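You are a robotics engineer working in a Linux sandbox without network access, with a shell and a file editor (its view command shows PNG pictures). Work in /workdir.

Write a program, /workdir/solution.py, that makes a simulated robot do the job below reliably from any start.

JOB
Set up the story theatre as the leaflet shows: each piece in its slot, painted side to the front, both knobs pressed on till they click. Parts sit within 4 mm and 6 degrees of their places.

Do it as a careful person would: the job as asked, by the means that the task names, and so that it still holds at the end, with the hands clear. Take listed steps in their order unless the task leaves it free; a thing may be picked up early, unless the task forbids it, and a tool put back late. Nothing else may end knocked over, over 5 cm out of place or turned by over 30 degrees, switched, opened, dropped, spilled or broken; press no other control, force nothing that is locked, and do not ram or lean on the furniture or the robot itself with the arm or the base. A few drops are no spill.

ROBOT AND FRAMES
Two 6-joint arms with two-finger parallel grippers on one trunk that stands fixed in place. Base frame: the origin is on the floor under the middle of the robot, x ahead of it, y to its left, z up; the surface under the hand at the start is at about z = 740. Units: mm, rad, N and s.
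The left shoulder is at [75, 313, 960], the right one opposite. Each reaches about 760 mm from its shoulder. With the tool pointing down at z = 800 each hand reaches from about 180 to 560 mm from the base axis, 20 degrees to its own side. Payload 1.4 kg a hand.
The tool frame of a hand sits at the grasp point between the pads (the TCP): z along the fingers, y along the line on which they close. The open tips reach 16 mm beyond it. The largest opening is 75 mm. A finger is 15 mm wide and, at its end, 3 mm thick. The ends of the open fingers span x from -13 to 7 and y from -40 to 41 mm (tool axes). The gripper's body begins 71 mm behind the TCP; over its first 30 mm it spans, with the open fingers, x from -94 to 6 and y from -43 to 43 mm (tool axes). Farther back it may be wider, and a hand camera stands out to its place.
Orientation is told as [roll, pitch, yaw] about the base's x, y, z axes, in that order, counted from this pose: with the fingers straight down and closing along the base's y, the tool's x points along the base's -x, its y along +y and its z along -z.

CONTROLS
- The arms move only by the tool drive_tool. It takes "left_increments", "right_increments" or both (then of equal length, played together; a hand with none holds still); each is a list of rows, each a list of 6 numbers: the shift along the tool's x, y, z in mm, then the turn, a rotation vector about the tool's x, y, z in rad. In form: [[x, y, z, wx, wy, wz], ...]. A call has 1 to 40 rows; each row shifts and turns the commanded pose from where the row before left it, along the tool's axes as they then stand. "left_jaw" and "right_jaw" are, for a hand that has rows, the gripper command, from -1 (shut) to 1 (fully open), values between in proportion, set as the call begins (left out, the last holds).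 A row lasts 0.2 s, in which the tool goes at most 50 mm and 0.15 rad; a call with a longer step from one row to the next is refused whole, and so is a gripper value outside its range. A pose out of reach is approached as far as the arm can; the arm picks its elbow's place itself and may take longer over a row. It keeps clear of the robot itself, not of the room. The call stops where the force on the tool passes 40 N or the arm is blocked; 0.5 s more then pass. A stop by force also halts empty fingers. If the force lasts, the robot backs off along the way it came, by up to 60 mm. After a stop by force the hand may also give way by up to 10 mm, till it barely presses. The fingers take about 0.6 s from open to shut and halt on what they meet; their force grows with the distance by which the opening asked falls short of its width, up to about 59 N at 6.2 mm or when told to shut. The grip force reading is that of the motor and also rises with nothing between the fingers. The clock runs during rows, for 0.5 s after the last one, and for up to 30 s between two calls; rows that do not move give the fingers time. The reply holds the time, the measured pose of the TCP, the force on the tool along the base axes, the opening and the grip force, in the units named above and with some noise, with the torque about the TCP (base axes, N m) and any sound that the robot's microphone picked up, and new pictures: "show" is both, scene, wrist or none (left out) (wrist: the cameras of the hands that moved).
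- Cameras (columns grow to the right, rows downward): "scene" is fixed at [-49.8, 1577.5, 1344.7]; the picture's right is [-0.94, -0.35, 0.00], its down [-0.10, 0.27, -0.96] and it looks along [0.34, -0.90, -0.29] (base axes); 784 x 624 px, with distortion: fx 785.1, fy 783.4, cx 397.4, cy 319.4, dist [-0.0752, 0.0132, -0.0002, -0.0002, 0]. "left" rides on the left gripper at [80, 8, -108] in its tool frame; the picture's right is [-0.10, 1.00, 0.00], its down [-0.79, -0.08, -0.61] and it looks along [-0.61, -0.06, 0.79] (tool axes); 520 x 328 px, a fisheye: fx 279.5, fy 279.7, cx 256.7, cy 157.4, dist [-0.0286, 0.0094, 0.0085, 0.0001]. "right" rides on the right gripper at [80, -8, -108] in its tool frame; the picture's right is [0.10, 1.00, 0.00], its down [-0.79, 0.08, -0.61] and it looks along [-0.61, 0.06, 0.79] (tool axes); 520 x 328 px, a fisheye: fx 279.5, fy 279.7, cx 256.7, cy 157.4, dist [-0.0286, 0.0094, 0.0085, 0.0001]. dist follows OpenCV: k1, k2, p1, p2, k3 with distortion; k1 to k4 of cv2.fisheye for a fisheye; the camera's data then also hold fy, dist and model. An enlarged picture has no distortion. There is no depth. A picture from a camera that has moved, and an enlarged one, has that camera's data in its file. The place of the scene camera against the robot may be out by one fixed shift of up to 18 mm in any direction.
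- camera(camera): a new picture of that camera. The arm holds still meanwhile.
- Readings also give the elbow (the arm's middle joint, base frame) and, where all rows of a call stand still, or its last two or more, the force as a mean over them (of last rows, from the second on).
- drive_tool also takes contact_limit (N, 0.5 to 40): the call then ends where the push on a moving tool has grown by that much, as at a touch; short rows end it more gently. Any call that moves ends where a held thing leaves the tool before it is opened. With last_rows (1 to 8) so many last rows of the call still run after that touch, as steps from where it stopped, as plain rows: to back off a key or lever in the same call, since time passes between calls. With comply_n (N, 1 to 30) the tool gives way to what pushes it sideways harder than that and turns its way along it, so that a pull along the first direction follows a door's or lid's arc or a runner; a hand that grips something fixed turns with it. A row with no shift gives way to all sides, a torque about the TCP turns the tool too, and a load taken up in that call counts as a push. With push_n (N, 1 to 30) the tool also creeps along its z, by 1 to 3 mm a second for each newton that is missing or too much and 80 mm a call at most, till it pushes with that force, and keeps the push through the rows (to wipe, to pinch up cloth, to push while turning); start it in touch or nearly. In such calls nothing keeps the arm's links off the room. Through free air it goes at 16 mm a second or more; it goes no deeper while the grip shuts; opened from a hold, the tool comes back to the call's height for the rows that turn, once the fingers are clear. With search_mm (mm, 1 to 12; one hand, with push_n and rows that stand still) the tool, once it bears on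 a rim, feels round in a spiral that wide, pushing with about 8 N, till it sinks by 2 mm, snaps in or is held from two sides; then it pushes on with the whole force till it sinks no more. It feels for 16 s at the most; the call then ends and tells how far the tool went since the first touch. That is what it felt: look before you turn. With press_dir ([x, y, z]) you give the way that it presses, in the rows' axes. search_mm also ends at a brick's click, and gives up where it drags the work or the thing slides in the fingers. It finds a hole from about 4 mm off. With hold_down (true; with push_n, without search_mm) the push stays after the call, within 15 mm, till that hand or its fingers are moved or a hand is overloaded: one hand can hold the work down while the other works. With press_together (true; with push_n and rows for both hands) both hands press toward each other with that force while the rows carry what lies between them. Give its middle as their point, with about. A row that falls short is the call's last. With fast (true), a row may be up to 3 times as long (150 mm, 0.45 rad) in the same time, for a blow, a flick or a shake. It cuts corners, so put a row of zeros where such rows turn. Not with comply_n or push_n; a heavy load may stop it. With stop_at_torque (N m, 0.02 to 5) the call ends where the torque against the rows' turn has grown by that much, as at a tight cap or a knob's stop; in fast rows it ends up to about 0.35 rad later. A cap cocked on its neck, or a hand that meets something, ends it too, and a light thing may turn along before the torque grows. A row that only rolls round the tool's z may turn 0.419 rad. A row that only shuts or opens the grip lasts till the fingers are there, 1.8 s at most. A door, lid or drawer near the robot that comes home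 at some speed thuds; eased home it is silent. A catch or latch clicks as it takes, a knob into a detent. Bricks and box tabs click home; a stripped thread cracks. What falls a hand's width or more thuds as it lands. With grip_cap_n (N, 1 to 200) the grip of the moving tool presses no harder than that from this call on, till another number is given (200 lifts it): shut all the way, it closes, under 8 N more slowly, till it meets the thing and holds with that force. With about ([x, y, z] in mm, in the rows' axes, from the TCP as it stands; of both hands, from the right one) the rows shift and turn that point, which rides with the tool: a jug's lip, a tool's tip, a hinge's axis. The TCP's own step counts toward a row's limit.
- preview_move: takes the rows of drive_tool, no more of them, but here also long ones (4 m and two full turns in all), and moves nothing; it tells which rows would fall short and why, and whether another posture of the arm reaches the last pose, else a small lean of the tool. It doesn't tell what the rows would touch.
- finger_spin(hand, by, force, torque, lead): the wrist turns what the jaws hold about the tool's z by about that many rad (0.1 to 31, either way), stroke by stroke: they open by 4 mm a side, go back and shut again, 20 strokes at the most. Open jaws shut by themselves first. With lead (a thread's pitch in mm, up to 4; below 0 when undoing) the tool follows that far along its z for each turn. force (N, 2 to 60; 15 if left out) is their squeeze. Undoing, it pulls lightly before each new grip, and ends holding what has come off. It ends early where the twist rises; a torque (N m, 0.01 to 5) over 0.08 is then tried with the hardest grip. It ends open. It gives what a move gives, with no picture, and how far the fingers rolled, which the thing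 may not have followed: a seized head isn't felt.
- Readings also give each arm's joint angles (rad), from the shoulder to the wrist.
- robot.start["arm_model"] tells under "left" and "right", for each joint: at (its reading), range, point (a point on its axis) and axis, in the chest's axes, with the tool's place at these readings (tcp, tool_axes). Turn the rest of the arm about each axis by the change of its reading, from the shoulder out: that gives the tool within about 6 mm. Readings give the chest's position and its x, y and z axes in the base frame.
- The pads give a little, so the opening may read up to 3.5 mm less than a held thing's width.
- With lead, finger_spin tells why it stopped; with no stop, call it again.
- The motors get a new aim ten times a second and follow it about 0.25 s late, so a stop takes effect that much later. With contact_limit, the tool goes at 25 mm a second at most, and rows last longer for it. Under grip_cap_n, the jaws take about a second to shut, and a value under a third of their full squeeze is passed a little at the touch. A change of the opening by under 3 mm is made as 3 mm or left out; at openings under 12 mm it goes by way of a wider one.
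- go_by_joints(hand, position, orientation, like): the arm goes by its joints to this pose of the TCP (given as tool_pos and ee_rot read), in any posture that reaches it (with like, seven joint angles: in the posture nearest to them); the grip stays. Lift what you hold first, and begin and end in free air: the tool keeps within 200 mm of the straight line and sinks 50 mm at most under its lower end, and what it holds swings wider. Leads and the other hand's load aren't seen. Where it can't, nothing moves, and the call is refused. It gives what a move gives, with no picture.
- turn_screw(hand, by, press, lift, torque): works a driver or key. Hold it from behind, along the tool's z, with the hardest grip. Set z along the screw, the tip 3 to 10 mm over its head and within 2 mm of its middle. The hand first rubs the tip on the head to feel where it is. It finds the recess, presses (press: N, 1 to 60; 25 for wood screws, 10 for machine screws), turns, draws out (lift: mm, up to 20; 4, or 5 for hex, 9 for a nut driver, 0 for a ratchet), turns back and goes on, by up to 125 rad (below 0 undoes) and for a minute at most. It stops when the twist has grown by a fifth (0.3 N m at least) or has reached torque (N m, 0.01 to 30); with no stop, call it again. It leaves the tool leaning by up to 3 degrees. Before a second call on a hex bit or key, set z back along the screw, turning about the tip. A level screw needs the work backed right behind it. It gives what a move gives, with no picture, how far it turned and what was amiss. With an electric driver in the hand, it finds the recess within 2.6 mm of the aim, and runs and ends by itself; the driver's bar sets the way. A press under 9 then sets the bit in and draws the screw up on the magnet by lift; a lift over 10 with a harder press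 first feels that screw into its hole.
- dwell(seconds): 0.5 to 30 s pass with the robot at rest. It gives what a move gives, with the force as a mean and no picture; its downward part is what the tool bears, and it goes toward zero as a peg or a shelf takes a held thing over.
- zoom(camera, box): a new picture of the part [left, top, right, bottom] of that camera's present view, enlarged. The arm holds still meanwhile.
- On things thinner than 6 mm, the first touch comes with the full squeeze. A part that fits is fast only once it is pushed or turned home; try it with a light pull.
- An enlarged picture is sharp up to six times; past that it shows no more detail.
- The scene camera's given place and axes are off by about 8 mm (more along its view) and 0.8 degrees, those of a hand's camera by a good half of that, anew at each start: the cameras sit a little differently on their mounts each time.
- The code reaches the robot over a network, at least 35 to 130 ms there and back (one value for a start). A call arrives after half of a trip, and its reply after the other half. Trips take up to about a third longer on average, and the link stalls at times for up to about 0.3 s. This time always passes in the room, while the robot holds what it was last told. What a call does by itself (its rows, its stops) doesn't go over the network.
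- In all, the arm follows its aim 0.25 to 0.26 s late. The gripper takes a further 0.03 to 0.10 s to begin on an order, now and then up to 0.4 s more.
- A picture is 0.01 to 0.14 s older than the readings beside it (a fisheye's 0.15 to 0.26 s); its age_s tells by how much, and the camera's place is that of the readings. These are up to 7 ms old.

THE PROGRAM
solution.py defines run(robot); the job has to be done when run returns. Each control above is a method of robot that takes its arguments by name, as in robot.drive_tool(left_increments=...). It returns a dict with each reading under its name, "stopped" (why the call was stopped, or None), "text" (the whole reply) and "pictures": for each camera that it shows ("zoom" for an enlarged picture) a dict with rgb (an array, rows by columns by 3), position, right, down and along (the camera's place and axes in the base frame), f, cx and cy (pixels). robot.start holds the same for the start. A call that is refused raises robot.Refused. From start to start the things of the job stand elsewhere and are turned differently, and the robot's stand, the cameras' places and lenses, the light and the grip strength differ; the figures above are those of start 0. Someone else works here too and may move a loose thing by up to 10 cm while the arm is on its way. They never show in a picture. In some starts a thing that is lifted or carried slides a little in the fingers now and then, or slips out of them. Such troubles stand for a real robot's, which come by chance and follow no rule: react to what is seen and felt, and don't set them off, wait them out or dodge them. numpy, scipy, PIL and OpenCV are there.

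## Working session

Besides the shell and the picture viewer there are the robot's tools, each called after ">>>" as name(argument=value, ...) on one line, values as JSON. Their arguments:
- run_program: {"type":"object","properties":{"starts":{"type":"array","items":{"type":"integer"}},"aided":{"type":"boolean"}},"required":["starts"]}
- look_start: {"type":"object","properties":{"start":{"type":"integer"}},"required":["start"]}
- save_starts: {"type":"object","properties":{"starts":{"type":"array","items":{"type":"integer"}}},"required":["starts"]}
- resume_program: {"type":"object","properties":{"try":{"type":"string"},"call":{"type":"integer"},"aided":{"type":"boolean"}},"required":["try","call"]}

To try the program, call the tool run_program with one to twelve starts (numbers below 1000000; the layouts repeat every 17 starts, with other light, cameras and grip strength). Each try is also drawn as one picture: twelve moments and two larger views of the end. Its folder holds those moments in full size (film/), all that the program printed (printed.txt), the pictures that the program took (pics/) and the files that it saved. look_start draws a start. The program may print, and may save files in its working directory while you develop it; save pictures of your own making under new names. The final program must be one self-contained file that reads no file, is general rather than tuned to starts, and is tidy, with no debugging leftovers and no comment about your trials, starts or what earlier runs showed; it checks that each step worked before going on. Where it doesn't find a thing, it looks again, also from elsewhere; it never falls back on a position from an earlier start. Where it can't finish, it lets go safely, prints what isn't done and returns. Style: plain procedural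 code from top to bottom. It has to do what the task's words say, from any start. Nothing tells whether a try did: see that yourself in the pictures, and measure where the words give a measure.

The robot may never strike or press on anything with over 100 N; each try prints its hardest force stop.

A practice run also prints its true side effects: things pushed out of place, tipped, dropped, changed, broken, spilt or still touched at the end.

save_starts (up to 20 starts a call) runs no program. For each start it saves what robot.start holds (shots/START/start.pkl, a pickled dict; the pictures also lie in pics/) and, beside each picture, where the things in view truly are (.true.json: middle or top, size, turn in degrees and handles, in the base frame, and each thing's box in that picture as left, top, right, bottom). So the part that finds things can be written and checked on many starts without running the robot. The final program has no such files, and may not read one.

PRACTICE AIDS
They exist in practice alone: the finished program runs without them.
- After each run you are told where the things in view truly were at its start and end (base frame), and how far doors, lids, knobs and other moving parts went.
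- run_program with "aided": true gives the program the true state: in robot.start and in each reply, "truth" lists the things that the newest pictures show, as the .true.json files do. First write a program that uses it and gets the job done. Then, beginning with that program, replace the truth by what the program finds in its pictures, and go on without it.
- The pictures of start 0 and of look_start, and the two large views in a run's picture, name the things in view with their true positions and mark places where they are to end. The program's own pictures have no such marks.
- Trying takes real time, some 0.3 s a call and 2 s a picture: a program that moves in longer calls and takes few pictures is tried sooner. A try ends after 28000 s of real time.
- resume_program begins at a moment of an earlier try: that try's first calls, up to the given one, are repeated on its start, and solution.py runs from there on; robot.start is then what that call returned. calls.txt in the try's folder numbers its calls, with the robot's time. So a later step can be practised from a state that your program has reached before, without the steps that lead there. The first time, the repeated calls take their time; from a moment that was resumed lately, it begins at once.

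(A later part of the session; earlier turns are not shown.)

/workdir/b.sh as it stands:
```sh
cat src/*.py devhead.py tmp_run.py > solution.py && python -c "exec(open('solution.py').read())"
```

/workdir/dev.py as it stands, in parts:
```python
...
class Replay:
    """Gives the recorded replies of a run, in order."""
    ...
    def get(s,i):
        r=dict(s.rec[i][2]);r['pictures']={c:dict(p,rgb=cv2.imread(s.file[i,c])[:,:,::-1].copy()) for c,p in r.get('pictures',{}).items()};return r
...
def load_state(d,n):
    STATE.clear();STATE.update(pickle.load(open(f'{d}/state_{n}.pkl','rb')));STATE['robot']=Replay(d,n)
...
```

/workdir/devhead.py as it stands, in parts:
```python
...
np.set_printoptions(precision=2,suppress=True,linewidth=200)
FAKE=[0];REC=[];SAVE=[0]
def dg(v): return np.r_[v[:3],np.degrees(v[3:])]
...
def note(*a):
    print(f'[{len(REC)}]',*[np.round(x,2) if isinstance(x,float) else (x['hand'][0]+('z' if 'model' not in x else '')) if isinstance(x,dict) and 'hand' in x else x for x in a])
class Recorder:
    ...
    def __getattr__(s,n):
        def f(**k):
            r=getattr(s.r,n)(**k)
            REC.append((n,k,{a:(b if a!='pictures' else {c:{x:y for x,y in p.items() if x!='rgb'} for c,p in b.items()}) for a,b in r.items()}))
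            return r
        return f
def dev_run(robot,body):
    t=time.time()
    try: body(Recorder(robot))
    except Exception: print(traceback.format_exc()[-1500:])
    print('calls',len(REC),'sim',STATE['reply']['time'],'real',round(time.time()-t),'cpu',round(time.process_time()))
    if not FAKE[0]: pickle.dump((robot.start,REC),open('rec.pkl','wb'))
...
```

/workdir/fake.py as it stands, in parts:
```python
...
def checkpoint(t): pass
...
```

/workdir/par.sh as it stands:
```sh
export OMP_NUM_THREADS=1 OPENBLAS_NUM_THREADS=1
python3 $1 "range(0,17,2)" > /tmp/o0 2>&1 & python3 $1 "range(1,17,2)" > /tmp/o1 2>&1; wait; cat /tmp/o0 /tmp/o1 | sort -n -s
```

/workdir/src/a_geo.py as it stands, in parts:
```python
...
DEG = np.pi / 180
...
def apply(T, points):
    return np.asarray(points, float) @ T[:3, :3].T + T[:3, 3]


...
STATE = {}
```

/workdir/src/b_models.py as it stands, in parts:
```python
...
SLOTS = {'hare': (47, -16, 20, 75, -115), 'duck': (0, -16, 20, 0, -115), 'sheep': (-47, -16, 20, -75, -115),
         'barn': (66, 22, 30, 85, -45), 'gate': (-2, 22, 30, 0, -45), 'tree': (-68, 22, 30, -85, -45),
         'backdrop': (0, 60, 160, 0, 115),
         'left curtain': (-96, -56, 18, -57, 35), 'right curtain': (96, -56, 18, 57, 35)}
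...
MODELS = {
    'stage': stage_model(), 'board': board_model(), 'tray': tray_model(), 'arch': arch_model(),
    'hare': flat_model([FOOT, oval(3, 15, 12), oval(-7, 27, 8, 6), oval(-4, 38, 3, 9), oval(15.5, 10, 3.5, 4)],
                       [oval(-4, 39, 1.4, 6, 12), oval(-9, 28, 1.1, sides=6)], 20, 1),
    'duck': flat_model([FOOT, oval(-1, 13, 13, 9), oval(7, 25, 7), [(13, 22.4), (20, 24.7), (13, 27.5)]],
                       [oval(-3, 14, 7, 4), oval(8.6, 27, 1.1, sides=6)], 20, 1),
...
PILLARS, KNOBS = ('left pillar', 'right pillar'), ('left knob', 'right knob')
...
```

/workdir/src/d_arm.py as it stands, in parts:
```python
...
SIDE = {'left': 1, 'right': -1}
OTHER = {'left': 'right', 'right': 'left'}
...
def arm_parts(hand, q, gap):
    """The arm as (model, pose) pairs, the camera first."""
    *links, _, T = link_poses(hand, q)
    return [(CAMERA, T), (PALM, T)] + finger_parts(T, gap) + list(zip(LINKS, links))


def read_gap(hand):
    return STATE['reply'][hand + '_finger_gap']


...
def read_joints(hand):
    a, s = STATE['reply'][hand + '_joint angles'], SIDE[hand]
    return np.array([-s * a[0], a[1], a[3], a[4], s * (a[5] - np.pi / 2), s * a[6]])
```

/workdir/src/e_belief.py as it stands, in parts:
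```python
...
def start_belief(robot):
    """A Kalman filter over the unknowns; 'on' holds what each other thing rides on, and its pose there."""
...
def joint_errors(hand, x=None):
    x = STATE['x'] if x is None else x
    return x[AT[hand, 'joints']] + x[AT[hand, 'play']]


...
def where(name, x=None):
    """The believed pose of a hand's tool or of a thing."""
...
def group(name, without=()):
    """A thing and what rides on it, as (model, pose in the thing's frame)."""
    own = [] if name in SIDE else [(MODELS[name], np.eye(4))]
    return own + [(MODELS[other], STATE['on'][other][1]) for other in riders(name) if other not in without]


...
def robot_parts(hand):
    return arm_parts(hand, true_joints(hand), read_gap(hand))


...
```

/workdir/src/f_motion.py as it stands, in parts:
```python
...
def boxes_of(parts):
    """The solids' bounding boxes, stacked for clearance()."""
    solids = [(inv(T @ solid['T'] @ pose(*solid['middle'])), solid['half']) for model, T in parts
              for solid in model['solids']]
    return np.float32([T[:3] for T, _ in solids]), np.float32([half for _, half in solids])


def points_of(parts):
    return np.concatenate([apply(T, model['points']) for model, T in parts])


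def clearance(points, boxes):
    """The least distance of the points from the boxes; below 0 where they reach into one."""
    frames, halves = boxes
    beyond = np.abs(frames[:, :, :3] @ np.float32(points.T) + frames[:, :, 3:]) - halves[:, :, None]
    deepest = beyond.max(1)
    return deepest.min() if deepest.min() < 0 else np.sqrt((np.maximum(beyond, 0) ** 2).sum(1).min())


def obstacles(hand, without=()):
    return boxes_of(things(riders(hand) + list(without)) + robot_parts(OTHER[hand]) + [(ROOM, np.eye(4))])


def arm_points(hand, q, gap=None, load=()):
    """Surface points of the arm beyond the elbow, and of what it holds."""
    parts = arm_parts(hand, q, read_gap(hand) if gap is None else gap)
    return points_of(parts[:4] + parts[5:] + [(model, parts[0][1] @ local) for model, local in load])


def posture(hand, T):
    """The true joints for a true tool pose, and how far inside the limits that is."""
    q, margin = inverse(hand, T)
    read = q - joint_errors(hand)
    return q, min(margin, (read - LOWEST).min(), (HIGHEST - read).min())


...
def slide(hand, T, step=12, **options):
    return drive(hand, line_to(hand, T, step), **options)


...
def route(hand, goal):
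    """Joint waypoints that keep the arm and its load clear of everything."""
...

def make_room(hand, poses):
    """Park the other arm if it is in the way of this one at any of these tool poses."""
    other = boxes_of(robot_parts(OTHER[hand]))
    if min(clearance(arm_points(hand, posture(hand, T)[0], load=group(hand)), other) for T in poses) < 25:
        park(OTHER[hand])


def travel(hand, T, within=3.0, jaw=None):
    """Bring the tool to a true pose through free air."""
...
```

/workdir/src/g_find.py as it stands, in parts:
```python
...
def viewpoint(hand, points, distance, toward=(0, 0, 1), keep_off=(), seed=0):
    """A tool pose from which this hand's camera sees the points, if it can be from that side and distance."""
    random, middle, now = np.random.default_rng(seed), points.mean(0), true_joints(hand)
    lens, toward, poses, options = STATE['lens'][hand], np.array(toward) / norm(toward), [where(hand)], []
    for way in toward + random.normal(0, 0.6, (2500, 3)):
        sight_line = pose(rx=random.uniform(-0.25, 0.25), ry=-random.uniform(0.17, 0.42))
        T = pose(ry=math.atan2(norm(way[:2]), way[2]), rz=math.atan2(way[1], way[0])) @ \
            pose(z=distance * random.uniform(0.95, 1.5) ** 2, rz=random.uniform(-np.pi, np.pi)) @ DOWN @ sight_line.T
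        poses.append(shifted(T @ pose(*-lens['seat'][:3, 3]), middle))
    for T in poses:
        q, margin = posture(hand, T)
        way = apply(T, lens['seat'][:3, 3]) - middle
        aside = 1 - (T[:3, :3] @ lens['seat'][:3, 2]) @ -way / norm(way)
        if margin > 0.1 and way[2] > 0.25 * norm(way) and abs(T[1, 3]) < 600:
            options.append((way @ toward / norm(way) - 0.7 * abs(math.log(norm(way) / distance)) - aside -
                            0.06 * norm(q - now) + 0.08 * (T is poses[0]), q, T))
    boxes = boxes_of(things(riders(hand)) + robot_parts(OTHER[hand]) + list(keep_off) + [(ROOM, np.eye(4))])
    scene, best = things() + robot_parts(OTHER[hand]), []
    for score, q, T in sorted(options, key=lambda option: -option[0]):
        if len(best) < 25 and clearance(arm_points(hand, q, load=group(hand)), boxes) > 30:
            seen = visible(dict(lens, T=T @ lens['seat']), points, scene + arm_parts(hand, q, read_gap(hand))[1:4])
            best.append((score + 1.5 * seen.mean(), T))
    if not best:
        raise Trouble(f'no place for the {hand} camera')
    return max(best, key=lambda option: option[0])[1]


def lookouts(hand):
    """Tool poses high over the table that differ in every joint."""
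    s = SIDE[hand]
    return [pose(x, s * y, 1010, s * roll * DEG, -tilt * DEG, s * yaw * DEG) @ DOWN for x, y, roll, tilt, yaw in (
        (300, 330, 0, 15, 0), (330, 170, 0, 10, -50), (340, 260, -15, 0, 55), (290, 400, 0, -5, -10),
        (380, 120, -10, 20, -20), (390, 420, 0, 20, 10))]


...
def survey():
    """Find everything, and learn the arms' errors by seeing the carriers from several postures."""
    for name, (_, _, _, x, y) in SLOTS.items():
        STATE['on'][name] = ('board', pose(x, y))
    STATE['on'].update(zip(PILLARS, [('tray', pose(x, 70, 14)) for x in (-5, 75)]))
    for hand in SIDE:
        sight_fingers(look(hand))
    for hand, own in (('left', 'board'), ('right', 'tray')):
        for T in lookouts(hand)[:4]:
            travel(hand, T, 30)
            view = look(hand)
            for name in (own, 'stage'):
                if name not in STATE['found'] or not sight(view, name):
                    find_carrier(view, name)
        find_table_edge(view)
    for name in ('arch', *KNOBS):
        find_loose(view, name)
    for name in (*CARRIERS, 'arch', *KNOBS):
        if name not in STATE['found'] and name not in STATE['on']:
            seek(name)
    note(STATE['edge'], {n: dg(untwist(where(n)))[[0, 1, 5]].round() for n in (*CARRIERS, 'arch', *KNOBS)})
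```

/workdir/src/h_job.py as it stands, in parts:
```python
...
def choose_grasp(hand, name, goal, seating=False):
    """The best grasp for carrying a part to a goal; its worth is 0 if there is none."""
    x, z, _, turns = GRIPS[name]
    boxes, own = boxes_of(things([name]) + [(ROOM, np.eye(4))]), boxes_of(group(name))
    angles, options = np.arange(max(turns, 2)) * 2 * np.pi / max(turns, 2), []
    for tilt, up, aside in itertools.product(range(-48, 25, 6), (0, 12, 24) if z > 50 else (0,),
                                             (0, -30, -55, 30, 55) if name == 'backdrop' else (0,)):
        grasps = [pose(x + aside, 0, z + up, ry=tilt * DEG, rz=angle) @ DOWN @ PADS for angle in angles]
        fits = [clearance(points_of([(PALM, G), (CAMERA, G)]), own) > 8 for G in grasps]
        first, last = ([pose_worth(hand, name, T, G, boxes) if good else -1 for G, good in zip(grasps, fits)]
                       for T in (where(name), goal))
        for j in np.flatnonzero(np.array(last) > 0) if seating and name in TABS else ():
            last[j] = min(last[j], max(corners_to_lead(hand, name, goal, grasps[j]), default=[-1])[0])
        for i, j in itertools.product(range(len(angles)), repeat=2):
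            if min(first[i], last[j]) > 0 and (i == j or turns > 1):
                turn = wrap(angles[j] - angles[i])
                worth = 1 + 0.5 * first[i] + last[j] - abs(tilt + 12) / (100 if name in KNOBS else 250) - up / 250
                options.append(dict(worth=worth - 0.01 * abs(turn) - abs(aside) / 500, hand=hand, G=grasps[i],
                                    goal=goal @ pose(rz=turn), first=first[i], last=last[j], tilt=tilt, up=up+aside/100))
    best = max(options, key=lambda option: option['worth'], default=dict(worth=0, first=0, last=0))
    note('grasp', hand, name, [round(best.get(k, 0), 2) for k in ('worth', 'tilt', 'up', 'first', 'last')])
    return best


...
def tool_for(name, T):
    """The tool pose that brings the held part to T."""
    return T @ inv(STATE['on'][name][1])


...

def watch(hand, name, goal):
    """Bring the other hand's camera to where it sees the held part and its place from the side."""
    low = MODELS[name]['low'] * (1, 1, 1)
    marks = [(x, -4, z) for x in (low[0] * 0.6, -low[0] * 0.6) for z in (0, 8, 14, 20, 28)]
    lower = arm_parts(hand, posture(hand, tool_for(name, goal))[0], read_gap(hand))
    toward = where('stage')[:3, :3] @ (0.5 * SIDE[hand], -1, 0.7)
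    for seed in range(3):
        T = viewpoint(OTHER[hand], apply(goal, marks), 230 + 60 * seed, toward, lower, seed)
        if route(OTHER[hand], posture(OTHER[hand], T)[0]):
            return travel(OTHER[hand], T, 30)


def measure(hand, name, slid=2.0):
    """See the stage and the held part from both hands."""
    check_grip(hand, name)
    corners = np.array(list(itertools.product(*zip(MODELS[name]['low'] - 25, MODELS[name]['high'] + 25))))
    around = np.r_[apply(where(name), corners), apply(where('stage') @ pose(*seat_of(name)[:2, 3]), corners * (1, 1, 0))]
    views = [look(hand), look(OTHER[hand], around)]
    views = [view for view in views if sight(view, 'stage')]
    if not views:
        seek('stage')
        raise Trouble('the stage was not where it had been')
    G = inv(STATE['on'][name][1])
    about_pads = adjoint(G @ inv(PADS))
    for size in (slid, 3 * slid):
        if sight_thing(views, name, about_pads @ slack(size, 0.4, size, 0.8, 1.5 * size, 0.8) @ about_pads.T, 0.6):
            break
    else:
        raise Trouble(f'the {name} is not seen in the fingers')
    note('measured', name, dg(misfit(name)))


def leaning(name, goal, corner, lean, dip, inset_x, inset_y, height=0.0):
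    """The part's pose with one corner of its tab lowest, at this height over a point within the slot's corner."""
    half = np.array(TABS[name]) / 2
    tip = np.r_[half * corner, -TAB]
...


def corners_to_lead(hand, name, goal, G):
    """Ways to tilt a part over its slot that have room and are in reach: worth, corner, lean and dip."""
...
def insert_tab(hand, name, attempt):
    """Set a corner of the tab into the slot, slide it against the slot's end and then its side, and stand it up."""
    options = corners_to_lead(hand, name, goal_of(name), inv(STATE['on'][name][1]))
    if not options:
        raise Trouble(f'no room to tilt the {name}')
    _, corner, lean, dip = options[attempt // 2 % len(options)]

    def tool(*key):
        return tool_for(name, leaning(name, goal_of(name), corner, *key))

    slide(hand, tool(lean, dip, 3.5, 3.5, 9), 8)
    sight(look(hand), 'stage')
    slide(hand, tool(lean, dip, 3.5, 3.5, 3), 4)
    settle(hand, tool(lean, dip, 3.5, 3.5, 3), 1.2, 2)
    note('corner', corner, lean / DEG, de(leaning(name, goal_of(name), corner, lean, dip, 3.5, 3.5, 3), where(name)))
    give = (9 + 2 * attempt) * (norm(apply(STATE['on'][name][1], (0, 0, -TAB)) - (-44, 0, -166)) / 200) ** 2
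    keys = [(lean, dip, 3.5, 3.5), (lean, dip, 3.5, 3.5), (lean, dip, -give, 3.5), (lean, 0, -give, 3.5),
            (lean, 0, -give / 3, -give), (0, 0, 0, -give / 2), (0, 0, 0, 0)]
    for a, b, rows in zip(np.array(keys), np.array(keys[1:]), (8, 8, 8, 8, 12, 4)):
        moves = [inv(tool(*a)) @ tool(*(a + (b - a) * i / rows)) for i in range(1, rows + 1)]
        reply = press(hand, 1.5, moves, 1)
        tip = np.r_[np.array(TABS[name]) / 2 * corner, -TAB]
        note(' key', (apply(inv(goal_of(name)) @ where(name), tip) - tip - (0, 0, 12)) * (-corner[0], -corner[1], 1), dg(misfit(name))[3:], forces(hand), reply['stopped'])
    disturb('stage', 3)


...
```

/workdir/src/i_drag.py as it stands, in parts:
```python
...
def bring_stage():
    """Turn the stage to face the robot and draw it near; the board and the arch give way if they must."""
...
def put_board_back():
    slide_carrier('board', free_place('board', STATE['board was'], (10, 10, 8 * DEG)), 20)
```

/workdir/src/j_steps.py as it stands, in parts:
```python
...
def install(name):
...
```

```bash
cd /workdir && grep -v "sight\|thing\|loose\|find" runs/014_start8/printed.txt | sed -n 3,75p | cut -c1-170; echo; grep -v "sight\|thing\|loose\|find" runs/014_start16/printed.txt | sed -n 3,30p | cut -c1-170
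```

```text
[18] (np.float64(288.0), np.float64(0.0)) {'stage': array([566., -35., 180.]), 'board': array([486., 260., -97.]), 'tray': array([ 478., -329.,  -89.]), 'arch': array([38
[18] checkpoint survey
[18] working place [369.81 -30.97 -89.55]
[18] grasp right arch [np.float64(1.67), -12, 0.0, 0.45, np.float32(0.45)]
[25] at grasp [-0.18  0.83  0.71 -0.11 -0.18 -0.18]
[26] shut 11.4 [-0.54  0.23  0.56  0.02 -0.24 -0.12]
[27] lifted [ 0.86  0.   -4.56] 11.4 None
[33] opened [-0.66  0.99 -0.69 -0.14 -0.11 -0.11]
[35] way stage 40 8.72
[35] pinch right [ 70.23  41.     8.27  23.49  -0.   178.46] 29.6 9 40 40
[44] over [-0.22  0.3  -0.12 -0.09 -0.26  0.1 ]
[46] in [ 0.39 -2.13 -4.6   0.38  0.33  0.14] stopped in row 6 (right hand): the force on the tool changed by as much as was asked; the commanded pose now lies on the row
[47] pinched 29.0
[49] slid [-2.58  4.78  4.16  0.82  0.36 -1.28] [-6.31 -2.65 -2.3 ] None
[52] now [376.17 -28.61 -92.09] [369.81 -30.97 270.48]
[52] checkpoint stage
[52] grasp left hare [np.float64(1.66), -12, 0.0, 0.45, np.float32(0.44)]
[52] grasp right hare [np.float64(1.54), -36, 0.0, np.float32(0.42), np.float32(0.42)]
[58] at grasp [-0.19 -0.82  0.56 -0.07 -0.25  0.07]
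[59] shut 7.2 [ 0.17  0.63  0.69 -0.28 -0.27 -0.03]
[60] lifted [ 1.3   0.27 -3.71] 7.2 None
[66] measured hare [ 2.81 -1.85 27.76 -0.77 -0.29 -0.16]
[66] checkpoint above hare
[71] corner (1, -1) 18.0 [-3.88 -1.49  1.69 -8.47 -2.69  0.12]
[72]  key [4.24 1.01 3.41] [10.3   6.25 -1.03] [ 2.37 -2.75  0.13] None
[73]  key [2.62 1.67 2.67] [10.32  6.14 -1.02] [-4.1  8.6  1.5] None
[74]  key [ 5.63  1.98 -0.09] [11.9  -1.61  1.2 ] [-2.6 -0.6  8.8] None
[75]  key [ 2.92 -1.26  0.82] [13.92 -3.29  1.08] [ 4.3 -5.   3.6] None
[76]  key [ 4.27 -1.45  3.15] [-4.81 -5.86  1.53] [-1.4 -0.5  6.2] None
[77]  key [ 4.71 -0.62  3.36] [-5.88 -6.25  1.52] [-6.7  5.4  5.9] None
[79] measured hare [-6.62  0.22 13.06 -5.97 -6.06  1.54]
[85] corner (1, -1) 18.0 [-5.72 -1.69  0.08 -7.24 -3.35 -0.29]
[86]  key [7.36 0.55 1.03] [10.92  5.57 -1.6 ] [ 1.41 -1.24  0.39] None
[87]  key [5.2  0.95 0.29] [11.04  5.4  -1.56] [-4.8  8.5  1.6] None
[88]  key [ 6.29  2.52 -0.08] [13.02 -2.38  0.46] [ 0.6 -3.9  7.6] None
[89]  key [ 3.44 -0.98  1.08] [15.41 -4.32  0.16] [ 4.4 -4.7  4. ] None
[90]  key [ 5.44 -0.87  2.9 ] [-3.69 -6.99  0.28] [-5.7  4.9  4.3] None
[91]  key [5.86 0.01 3.22] [-4.99 -7.18  0.32] [-6.7  5.3  4.1] None
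[93] measured hare [-7.79  0.67 13.22 -5.04 -7.15  0.14]
[99] corner (-1, -1) 18.0 [ 3.32  2.25  1.39  0.38 -0.5   0.37]
[100]  key [ 4.33  3.71 -3.32] [18.1  -8.79  1.59] [-1.38  2.65  3.41] None
[101]  key [ 2.11  6.11 -3.03] [ 19.16 -11.83   1.73] [-2.1 -5.2  6.6] None
[102]  key [ 2.58  5.49 -1.82] [18.13 -3.4   0.28] [-4.1  4.5  5. ] None
[103]  key [ 3.85  3.45 -1.41] [19.03 -2.51 -0.11] [-3.3  5.4  4.1] None
[104]  key [3.13 4.5  0.36] [-0.3  -3.45  0.13] [-7.8  5.5  4.2] None
[105]  key [2.33 5.74 0.45] [-1.47 -3.37  0.31] [-7.5  5.4  4.7] None
[107] measured hare [ 2.04  4.8  12.48 -1.49 -3.33  0.49]
[112] corner (-1, -1) 18.0 [ 0.32  0.26  0.89  0.2  -0.16  0.1 ]
[113]  key [ 4.55  3.9  -2.4 ] [18.2  -9.31  1.44] [-0.64  1.71  2.21] None
[114]  key [ 1.91  6.56 -2.9 ] [ 19.33 -12.64   1.95] [-3.8 -1.7  3.3] None
[115]  key [ 1.85  5.95 -1.53] [17.89 -3.82  0.7 ] [-4.7  4.7  5.1] None
[116]  key [ 0.8  -0.12 -2.14] [18.37 -2.07 -0.41] [-0.8  1.4  1.8] None
[117]  key [ 0.54  0.78 -9.2 ] [-0.32 -2.77  0.35] [-8.   7.   1.4] None
[118]  key [ -0.4    1.47 -10.98] [-1.76 -2.7   0.42] [-8.8  7.1  3.7] None
[119] pressed [-0.81  1.18 -0.97 -0.34  0.15 -0.2 ] [-7.1   6.41 13.85] None
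[121] measured hare [-0.03  0.26  0.09 -0.31  0.09 -0.08]
[122] opened [ 0.36  2.33  3.83 -0.67 -0.05 -0.05]
[125] placed hare [-0.22  0.16  0.21 -0.43 -0.06 -0.27]
[125] checkpoint hare
[125] grasp left duck [np.float64(1.66), -12, 0.0, np.float32(0.44), np.float32(0.44)]
[125] grasp right duck [np.float64(1.42), -48, 0.0, np.float32(0.32), np.float32(0.4)]
[132] at grasp [-1.07  0.15 -0.05  0.03 -0.13  0.33]
[133] shut 7.5 [-0.96  0.18 -0.16 -0.   -0.12  0.22]
[134] lifted [ 1.67  0.25 -3.39] 7.5 None
[139] measured duck [ 0.43 -0.25 29.43 -0.04  0.81  0.02]
[139] checkpoint above duck
[143] corner (-1, 1) 18.0 [-0.72 -0.9  -0.28 -0.34  0.08  0.17]
[144]  key [ 3.79  4.54 -1.97] [-18.29  -9.13  -1.34] [-2.03  1.35  2.91] None
[145]  key [ 1.34  4.41 -1.51] [-18.27 -11.63  -1.57] [ 6.3 -7.4  3.9] None
[146]  key [-0.62  5.41 -1.91] [-19.15  -2.48  -1.3 ] [-3.2  3.5  5. ] None
[147]  key [-1.19  0.5  -3.12] [-20.77  -0.82  -0.6 ] [-1.1 -1.5  3.6] None
[148]  key [  1.22   0.02 -10.14] [-1.83  1.02 -1.09] [ 5.7 -6.3  0.4] None
[149]  key [  1.61   0.92 -11.04] [-1.31  0.91 -1.27] [ 1.1 -0.8  3.2] None

[24] (np.float64(232.0), np.float64(0.0)) {'stage': array([345., 146.,  90.]), 'board': array([431., 454., -80.]), 'tray': array([ 490., -216.,  -82.]), 'arch': array([ 4
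[24] checkpoint survey
[24] working place [329.95  72.53 -89.26]
[24] way stage 52 15.5
[24] pinch left [ 61.77  41.     8.27   0.   -15.     0.  ] 29.6 9 52 52
[31] over [-0.01 -0.54  0.29  0.28 -0.16 -0.32]
[33] in [ 0.35  0.14 -0.42 -0.23 -0.1   0.17] None
[34] pinched 29.1
[36] slid [ 3.55 -3.87  3.48 -0.37 -0.66  2.25] [-1.42  1.02 -0.58] None
[39] now [325.98  70.07 -86.68] [329.95  72.53 -89.26]
[39] checkpoint stage
[39] grasp left hare [np.float64(1.66), -12, 0.0, 0.45, np.float32(0.44)]
[39] grasp right hare [0, 0, 0, 0, 0]
[46] at grasp [-0.48 -0.09 -0.8  -0.06 -0.16 -0.37]
[47] shut 7.3 [-0.87  0.05 -0.71 -0.04 -0.1  -0.26]
[48] lifted [ 3.32  0.66 -2.82] 7.3 None
[53] measured hare [-5.02  1.97 27.82  0.04  2.46 -0.05]
[53] checkpoint above hare
[56] corner (1, 1) 18.0 [ 0.48 -0.04 -0.17 -0.07 -0.12  0.11]
[57]  key [ 4.24  4.55 -1.99] [-18.34   9.17   1.55] [-2.96  1.91  2.06] None
[58]  key [-2.48  5.43 -2.18] [-18.78  10.19   1.13] [-4.8  7.3  4.5] None
[59]  key [-2.94  4.86 -1.45] [-18.25   1.56   0.58] [1.3 0.1 4.2] None
[60]  key [-0.73 -0.33 -3.08] [-19.95   0.41   0.7 ] [-8.4  4.8  2.9] None
[61]  key [ -1.86  -0.45 -10.26] [-1.45 -0.59 -0.29] [ 4.8 -4.8 -1.5] None
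[62]  key [ -2.     0.26 -11.09] [-0.54 -0.45 -0.19] [ 3.9 -3.7  3.7] None
[63] pressed [ 1.6  -0.36  0.22  0.09 -0.42  0.35] [-3.11  3.27  8.73] None
[65] measured hare [-0.23  0.14  0.15  0.1  -0.39  0.36]
[66] opened [-0.86  0.17 -0.9  -0.1  -0.23  0.05]
```

View /workdir/runs/014_start8/film.png

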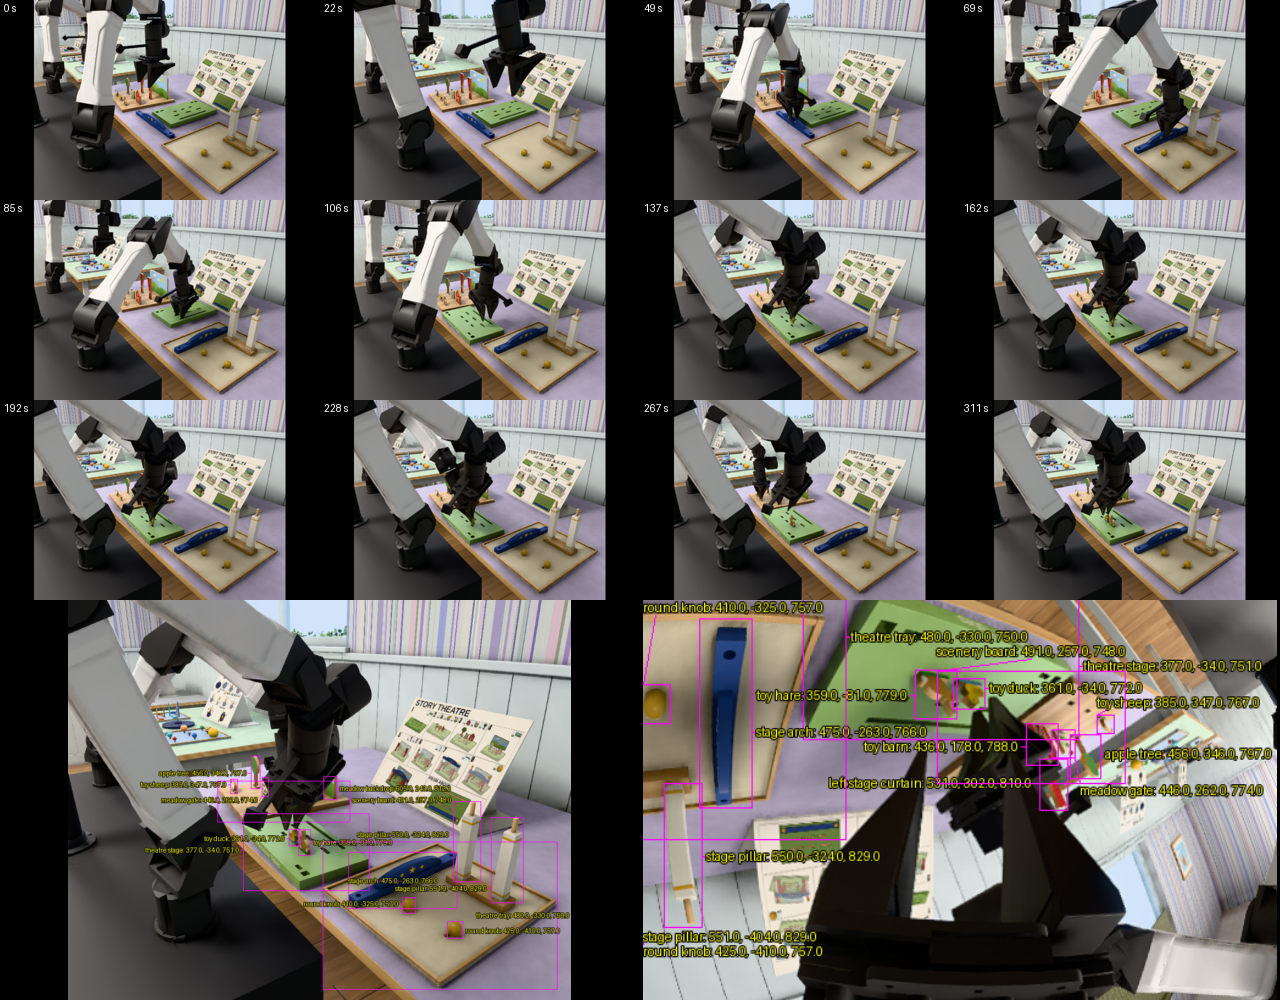

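```bash
cd /workdir && cat > t3.py <<'E'
exec(open('dev.py').read())
R=Replay('runs/014_start8')
for i in (45,67,69,70,71,104,113,116,118):
    n,k,r=R.rec[i-1]
    print(i,n,{a:b for a,b in k.items() if 'incr' not in a});print('   ',[l[:330] for l in r['text'].split('\n') if not l.startswith(('left_','right_','chest','time'))])
print(R.rec[118][2].keys())
E
python3 t3.py; grep -c . runs/014_start8/calls.txt
```

```text
45 drive_tool {'contact_limit': 8}
    ["right joints allow a turn about the tool's z of: [1.571, -2.618]", "stopped in row 6 (right hand): the force on the tool changed by as much as was asked; the commanded pose now lies on the row's line, as far along as the tool got"]
67 drive_tool {}
    ["left joints allow a turn about the tool's z of: [0.0, -2.618]"]
69 drive_tool {}
    ["left joints allow a turn about the tool's z of: [0.0, -2.618]"]
70 drive_tool {}
    ["left joints allow a turn about the tool's z of: [0.0, -2.618]"]
71 drive_tool {}
    ["left joints allow a turn about the tool's z of: [0.0, -2.618]"]
104 drive_tool {'push_n': 1.5, 'press_dir': [0.24106751715513075, -0.32802834148559207, 0.913391405343226]}
    ["left joints allow a turn about the tool's z of: [1.396, -2.793]"]
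113 drive_tool {'push_n': 1.5, 'press_dir': [0.3535520763670316, -0.3093786751440988, 0.8827716378898018]}
    ["left joints allow a turn about the tool's z of: [1.396, -2.618]"]
116 drive_tool {'push_n': 1.5, 'press_dir': [0.2645149330783417, -0.30751211920390376, 0.9140394667197279]}
    ["left hand out of reach, approached as far as the arm can: row 4 (row 4: the arm would meet the robot's body; short by 2.0 mm and 0.0 rad)", "left joints allow a turn about the tool's z of: [0.0, -2.618]"]
118 drive_tool {'push_n': 1.5, 'press_dir': [0.2570105289273556, 0.004767021040601004, 0.9663968457786272]}
    ["left joints allow a turn about the tool's z of: [1.396, -2.793]"]
dict_keys(['stopped', 'text', 'time', 'left_tool_pos', 'left_ee_rot', 'left_ft_force', 'left_mean force', 'left_moment', 'left_finger_gap', 'left_grasp_force', 'left_joint angles', 'left_elbow', 'right_tool_pos', 'right_ee_rot', 'right_ft_force', 'right_mean force', 'right_moment', 'right_finger_gap', 'right_grasp_force', 'right_joint angles', 'right_elbow', "left joints allow a turn about the tool's z of", 'chest position', 'chest axes', 'pictures'])
155
```

```bash
cd /workdir && cat > t3.py <<'E'
exec(open('dev.py').read())
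R=Replay('runs/014_start8')
load_state('runs/014_start8',66)
for i in range(66,119):
    n,k,r=R.rec[i-1]
    if n!='drive_tool': continue
    STATE['reply']=r
    rows=np.array(k.get('left_increments',[[0]*6]))
    c=clearance(points_of(arm_parts('left',read_joints('left'),8)),boxes_of(arm_parts('right',read_joints('right'),24)))
    c2=clearance(points_of(robot_parts('left')),boxes_of(robot_parts('right')))
    print(i,round(r['time'],1),len(rows),read_joints('left'),round(c),round(c2),[l[:200] for l in r['text'].split('\n') if not l.startswith(('left_','right_','chest','time','left joints'))])
E
python3 t3.py
```

```text
67 141.5 18 [-1.01  0.87  1.26  0.79  0.08 -0.56] -2 5 []
69 145.5 16 [-1.01  0.87  1.26  0.79  0.08 -0.56] -2 5 []
70 147.7 8 [-1.01  0.87  1.26  0.79  0.08 -0.56] -2 5 []
71 150.0 8 [-1.01  0.87  1.26  0.79  0.08 -0.56] -2 5 []
72 152.4 9 [-1.01  0.88  1.27  0.77  0.09 -0.56] -1 5 []
73 153.2 9 [-1.01  0.88  1.26  0.77  0.09 -0.56] -2 4 ["left hand out of reach, approached as far as the arm can: row 1 (row 1: the arm would meet the robot's body; short by 0.0 mm and 0.0 rad)"]
74 155.6 9 [-0.98  0.75  1.53  0.51  0.03 -0.55] -3 3 []
75 158.1 9 [-0.99  0.72  1.61  0.43  0.04 -0.55] -4 0 []
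76 161.5 13 [-0.86  0.88  1.27  0.78 -0.26 -0.6 ] 41 47 []
77 163.1 5 [-0.85  0.89  1.25  0.8  -0.28 -0.61] 43 50 []
80 165.7 7 [-0.85  0.89  1.25  0.82 -0.28 -0.61] 43 50 []
81 171.0 23 [-1.01  0.84  1.33  0.73  0.09 -0.57] 2 9 []
83 174.8 15 [-1.01  0.84  1.33  0.73  0.09 -0.57] 2 9 []
84 177.1 8 [-1.01  0.84  1.33  0.73  0.09 -0.57] 2 9 []
85 179.3 8 [-1.01  0.84  1.33  0.73  0.09 -0.57] 2 9 []
86 181.7 9 [-1.01  0.85  1.33  0.72  0.09 -0.57] 3 9 []
87 182.8 9 [-1.01  0.85  1.33  0.72  0.09 -0.57] 1 8 ["left hand out of reach, approached as far as the arm can: row 2 (row 2: the arm would meet the robot's body; short by 2.0 mm and 0.0 rad)"]
88 185.2 9 [-0.98  0.73  1.57  0.47  0.04 -0.56] -5 3 []
89 187.6 9 [-1.    0.69  1.66  0.37  0.05 -0.56] 4 1 []
90 190.8 13 [-0.86  0.85  1.34  0.72 -0.26 -0.62] 41 48 []
91 192.4 5 [-0.85  0.86  1.3   0.76 -0.28 -0.63] 44 50 []
94 194.7 6 [-0.85  0.86  1.3   0.79 -0.28 -0.63] 45 51 []
95 199.3 20 [-0.99  0.64  1.75  0.25  0.04 -0.56] 11 13 []
97 201.3 6 [-0.99  0.64  1.76  0.22  0.04 -0.55] 10 13 []
98 203.0 5 [-1.    0.64  1.76  0.22  0.05 -0.54] 9 13 []
99 204.6 5 [-1.    0.64  1.75  0.22  0.05 -0.54] 7 12 []
100 207.0 9 [-1.    0.66  1.75  0.21  0.05 -0.54] 14 8 []
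101 209.4 9 [-0.98  0.62  1.84  0.11  0.03 -0.55] 21 23 []
102 211.9 9 [-1.02  0.72  1.64  0.35  0.11 -0.56] -1 -4 []
103 213.1 9 [-1.03  0.72  1.63  0.36  0.13 -0.55] -2 -7 ["left hand out of reach, approached as far as the arm can: row 3 (row 3: the arm would meet the robot's body; short by 1.0 mm and 0.0 rad)"]
104 216.3 13 [-0.9   0.89  1.25  0.76 -0.17 -0.59] 29 36 []
105 218.0 5 [-0.89  0.91  1.21  0.8  -0.19 -0.6 ] 32 40 []
108 220.4 6 [-0.89  0.91  1.21  0.81 -0.17 -0.61] 34 42 []
109 224.5 17 [-0.99  0.64  1.75  0.26  0.04 -0.56] 12 11 []
111 226.5 6 [-1.    0.64  1.76  0.22  0.05 -0.55] 9 13 []
112 228.2 5 [-1.    0.64  1.76  0.22  0.04 -0.55] 10 12 []
113 230.6 9 [-1.    0.66  1.76  0.2   0.05 -0.55] 14 9 []
114 233.2 9 [-0.98  0.62  1.85  0.09  0.02 -0.55] 22 25 []
115 235.6 9 [-1.01  0.71  1.64  0.35  0.1  -0.55] -1 -3 []
116 237.1 9 [-1.03  0.72  1.64  0.37  0.13 -0.56] -1 -6 ["left hand out of reach, approached as far as the arm can: row 4 (row 4: the arm would meet the robot's body; short by 2.0 mm and 0.0 rad)"]
117 240.3 13 [-0.91  0.9   1.27  0.74 -0.16 -0.59] 28 35 []
118 241.9 5 [-0.9   0.92  1.24  0.78 -0.18 -0.6 ] 32 38 []
```

```bash
cd /workdir && cat > t3.py <<'E'
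exec(open('dev.py').read())
def note(*a): pass
R=Replay('runs/014_start11');start_belief(R)
try: survey()
except Trouble as e: print(e)
print(joint_errors('left')/DEG)
for h in SIDE:
  for T in lookouts(h):
    q,m=posture(h,T);print(q,round(m,2),clearance(arm_points(h,q),obstacles(h)))
E
python3 t3.py
```

```text
the left hand has no clear way
[ 0.25 -0.02 -0.89 -2.79 -0.61 -1.22]
[ 0.12 -0.18  1.86  1.21 -0.03 -0.12] 0.28 171.4062
[-0.47  0.12  1.57  1.3  -0.07 -0.4 ] 0.19 15.106314
[ 0.08 -0.06  1.79  1.2  -0.16  0.9 ] 0.28 138.1579
[ 0.3   0.14  1.58  1.5   0.04 -0.48] -0.02 171.13832
[-0.44  0.2   1.5   1.08 -0.14  0.08] 0.4 22.640236
[ 0.36  0.15  1.54  1.11 -0.06 -0.17] 0.38 164.84642
[-0.12 -0.18  1.86  1.21  0.03  0.12] 0.33 171.4062
[0.47 0.12 1.57 1.3  0.07 0.4 ] 0.24 178.9142
[-0.08 -0.06  1.79  1.2   0.16 -0.9 ] 0.33 177.30334
[-0.3   0.14  1.58  1.5  -0.04  0.48] 0.03 171.13832
[ 0.44  0.2   1.5   1.08  0.14 -0.08] 0.45 180.48918
[-0.36  0.15  1.54  1.11  0.06  0.17] 0.43 203.98317
```

```bash
cd /workdir && python3 - <<'E'
s=open('src/g_find.py').read()
s=s.replace("(290, 400, 0, -5, -10)","(290, 400, 0, 3, -10)").replace('''        for T in lookouts(hand)[:4]:
''','''        for T in lookouts(hand)[:4]:
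            make_room(hand, [T])
''').replace("clearance(arm_points(hand, q, load=group(hand)), boxes) > 30","clearance(arm_points(hand, q, load=group(hand)), boxes) > 35")
open('src/g_find.py','w').write(s)
s=open('src/h_job.py').read()
a=s.index('def watch');b=s.index('def measure')
s=s[:a]+'''def watch(hand, name, poses):
    """Bring the other hand's camera to where it sees the held part's place, clear of the arm at these part poses."""
    marks = [(x, -4, z) for x in np.array([-0.6, 0.6]) * MODELS[name]['low'][0] for z in (0, 8, 14, 20, 28)]
    arms = [part for T in poses for part in arm_parts(hand, posture(hand, tool_for(name, T))[0], read_gap(hand))]
    toward = where('stage')[:3, :3] @ (0.5 * SIDE[hand], -1, 0.7)
    for seed in range(3):
        T = viewpoint(OTHER[hand], apply(poses[0], marks), 240 + 60 * seed, toward, arms, seed)
        if route(OTHER[hand], posture(OTHER[hand], T)[0]):
            return travel(OTHER[hand], T, 30)


'''+s[b:]
s=s.replace("(0, -30, -55, 30, 55)","(0, -30, -55, -80, 30, 55, 80)")
s=s.replace('''    slide(hand, tool(lean, dip, 3.5, 3.5, 9), 8)
''','''    make_room(hand, [tool(lean, dip, -8, -8), tool(lean, 0, -8, -8)], 12)
    slide(hand, tool(lean, dip, 3.5, 3.5, 9), 8)
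''')
open('src/h_job.py','w').write(s)
s=open('src/f_motion.py').read()
s=s.replace("def make_room(hand, poses):","def make_room(hand, poses, room=25):").replace("for T in poses) < 25:","for T in poses) < room:")
open('src/f_motion.py','w').write(s)
s=open('src/j_steps.py').read()
s=s.replace("    watch(hand, name, goal)\n","""    watch(hand, name, [goal, above] + [leaning(name, goal, corner, lean, dip * share, -8, -8) for share in (0, 1)
                                       for _, corner, lean, dip in corners_to_lead(hand, name, goal, G)[:2]])
""")
open('src/j_steps.py','w').write(s)
E
cat > tmp_run.py <<'E'
def body(robot):
    start_belief(robot);survey();checkpoint('survey')
    bring_stage();checkpoint('stage')
    for name in SLOTS: install(name);checkpoint(name)
    put_board_back();checkpoint('board back')
    for name in PILLARS: install(name);checkpoint(name)
def run(robot): dev_run(robot,body)
E
sed -i "s/open('t2.py')//" t2.py; sh par.sh t2.py | sed -e 's/ha .* tr / /' | cut -c1-420
```

```text
0 r-36/45 stage25 P(l,58,24/24) [362.  -0. -90.]  l-6/40 board25 P(l,62,13/13) l-6/40 18 ba l-24/22 13 lecu l-12/44 18 ricu l-12/44 18 board24 P(l,62,13/13) [-2.  0.  2.] lepi r-24/41 11 ripi r-24/41 11 | 263 82 530 16
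1 stage22 P(l,30,27/27) [330. -89. -89.]  l-12/42 18 ba l-42/44 r-48/43 18 lecu l-12/44 18 ricu l-24/44 18 [0. 0. 0.] lepi r-12/41 11 ripi r-12/41 11 | 236 70 501 15
2 r-12/45 stage25 P(l,58,22/22) [330.  38. -90.]  l-12/44 18 ba board25 P(l,62,13/13) l-18/31 13 lecu l-6/44 18 ricu l-12/44 18 board22 P(l,62,13/13) [-5. -0. -5.] lepi r-30/41 11 ripi r-18/41 11 | 261 82 521 16
3 stage22 P(r,30,26/26) [330.  31. -90.]  l-6/43 18 ba l-18/30 13 lecu l-6/44 18 ricu l-12/44 18 board25 P(l,62,8/8) [ 0. -0.  0.] lepi r-30/41 11 ripi r-12/41 11 | 252 78 532 17
4 r-12/45 stage17 P(r,30,28/28) [362. -66. -90.]  l-12/40 18 ba board24 P(l,62,17/17) l-30/22 13 lecu l-12/44 18 ricu l-24/44 18 board15 P(l,62,15/15) [-25.  -8. -16.] lepi r-24/41 11 ripi r-24/41 11 | 262 82 528 16
5 stage38 P(r,30,41/41) [331.   0. -90.]  l-12/44 18 ba l0/10 board29 P(l,62,8/8) l-24/32 18 lecu l-12/44 18 ricu l-12/44 18 board29 P(l,62,8/8) [-0.  0. -0.] lepi r-18/39 11 SHORT(np.float64(-0.06), array([1.16, 1.26, 0.24, 1.53, 0.05, 0.41]), ['fit_tab', 'insert_tab', 'press']) ripi r-18/41 11 | 251 78 505 16
6 stage22 P(l,30,36/36) [330. -25. -90.]  l-12/44 18 ba board25 P(l,62,12/12) l-24/31 13 lecu l-12/44 18 ricu l-12/44 18 board25 P(l,62,12/12) [ 0.  0. -0.] lepi r-18/41 11 ripi r-12/41 11 | 249 78 501 16
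7 stage14 P(r,30,35/35) [330.  48. -89.]  l-6/44 18 ba l-12/25 board24 P(l,62,8/8) l-24/38 18 lecu l-6/44 18 ricu l-12/44 18 board24 P(l,62,8/8) [-0.  0. -0.] lepi r-30/41 11 ripi r-12/41 11 | 248 78 503 17
8 r-12/45 stage9 P(r,30,40/40) [376. -34. -89.]  l-6/40 18 ba board23 P(l,62,15/15) l-30/24 13 lecu l-12/44 18 ricu l-18/44 18 board22 P(l,62,14/14) [-5.  3.  6.] lepi r-18/41 11 ripi r-18/41 11 | 262 82 536 16
9 r-36/45 stage24 P(r,52,35/35) [335.  52. -90.]  l-6/43 18 ba l-18/31 13 lecu l-6/44 18 ricu l-12/44 18 board25 P(l,62,13/13) [0. 0. 0.] lepi r-30/40 11 ripi r-18/41 11 | 259 82 546 16
10 stage21 P(l,30,37/37) [330.  86. -90.]  l18/40 18 ba l-12/27 13 lecu l6/44 18 ricu l-12/44 18 board25 P(l,62,10/10) [-0.  0.  0.] lepi r-42/41 11 ripi r-12/41 11 | 251 78 531 18
11 board25 P(l,8,5/5) stage-1 P(l,58,41/41) [402. 102. -86.]  l-12/40 18 ba board2 P(l,62,16/16) l-18/15 13 lecu l0/44 18 ricu l-12/44 18 board-9 P(l,62,17/17) [-14.  17.  -6.] lepi r-48/41 11 ripi r-24/41 11 | 258 82 516 17
12 stage19 P(r,30,50/50) [407. -43. -90.]  l-12/40 18 ba board24 P(l,62,15/15) l18/15 13 lecu l-12/44 18 ricu l-24/44 18 board12 P(l,62,14/14) [-18. -10.  -6.] lepi r-30/41 11 ripi r-36/41 11 | 249 78 521 15
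13 stage22 P(l,30,38/38) [330. -56. -91.]  l-12/42 18 ba l-30/37 r-48/43 board25 P(l,62,9/9) l-30/37 18 lecu l-12/44 18 ricu l-18/44 18 board25 P(l,62,9/9) [0. 0. 0.] lepi r-12/41 11 ripi r-12/41 11 | 253 78 522 18
14 stage14 P(l,30,26/26) [330.   8. -90.]  l-12/44 board25 P(l,62,11/11) l-12/44 18 ba l-18/28 13 lecu l-12/44 18 ricu l-12/44 18 board25 P(l,62,11/11) [ 0.  0. -0.] lepi r-24/41 11 ripi r-12/41 11 | 251 78 513 16
15 stage19 P(l,30,55/55) [372.  10. -90.]  l-6/40 18 ba l-24/19 13 lecu l-12/44 18 ricu l-12/44 18 board25 P(l,62,15/15) [0. 0. 0.] lepi r-24/40 11 SHORT(np.float64(-0.06), array([1.08, 1.26, 0.24, 1.44, 0.11, 0.48]), ['fit_tab', 'insert_tab', 'press']) ripi r-18/41 11 | 252 78 534 16
16 stage14 P(l,30,52/52) [332.  69. -89.]  l-6/44 board25 P(l,62,12/12) l-6/44 18 ba l-12/26 13 lecu l0/44 18 ricu l-12/44 18 board25 P(l,62,12/12) [ 0.  0. -0.] lepi r-36/41 11 ripi r-24/41 11 | 249 78 517 15
```

```bash
cd /workdir && python3 - <<'E'
s=open('devhead.py').read()
s=s.replace("""    print(f'[{len(REC)}]',*[np.round""","""    print(f'[{len(REC)}]',*[np.round""").replace("else x for x in a])","else x for x in a],file=LOG)")
s=s.replace("FAKE=[0];","import io\nLOG=io.StringIO();np.set_printoptions(legacy='1.25');FAKE=[0];")
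s=s.replace("    except Exception: print(traceback.format_exc()[-1500:])","    except Exception: note(traceback.format_exc());print(traceback.format_exc()[-300:])\n    open('log.txt','w').write(LOG.getvalue())")
s=s.replace("""            r=getattr(s.r,n)(**k)
""","""            r=getattr(s.r,n)(**k)
            for l in r.get('text','').split('\\n'):
                if l and not l.startswith(('left_','right_','chest','time','left joints','right joints')) and n not in('camera','zoom'): note('   TEXT',l[:260])
""")
open('devhead.py','w').write(s)
E
cat > lg.sh <<'E'
# usage: sh lg.sh run-dir [pattern]
grep -v "sight\|thing\|loose\|find\|fingers\|checkpoint\|at grasp\|lifted\| key\|opened\|grasp .*\[0, 0" runs/$1/log.txt | cut -c1-${2:-150}
E
sh b.sh
```

```text
(no output)
```

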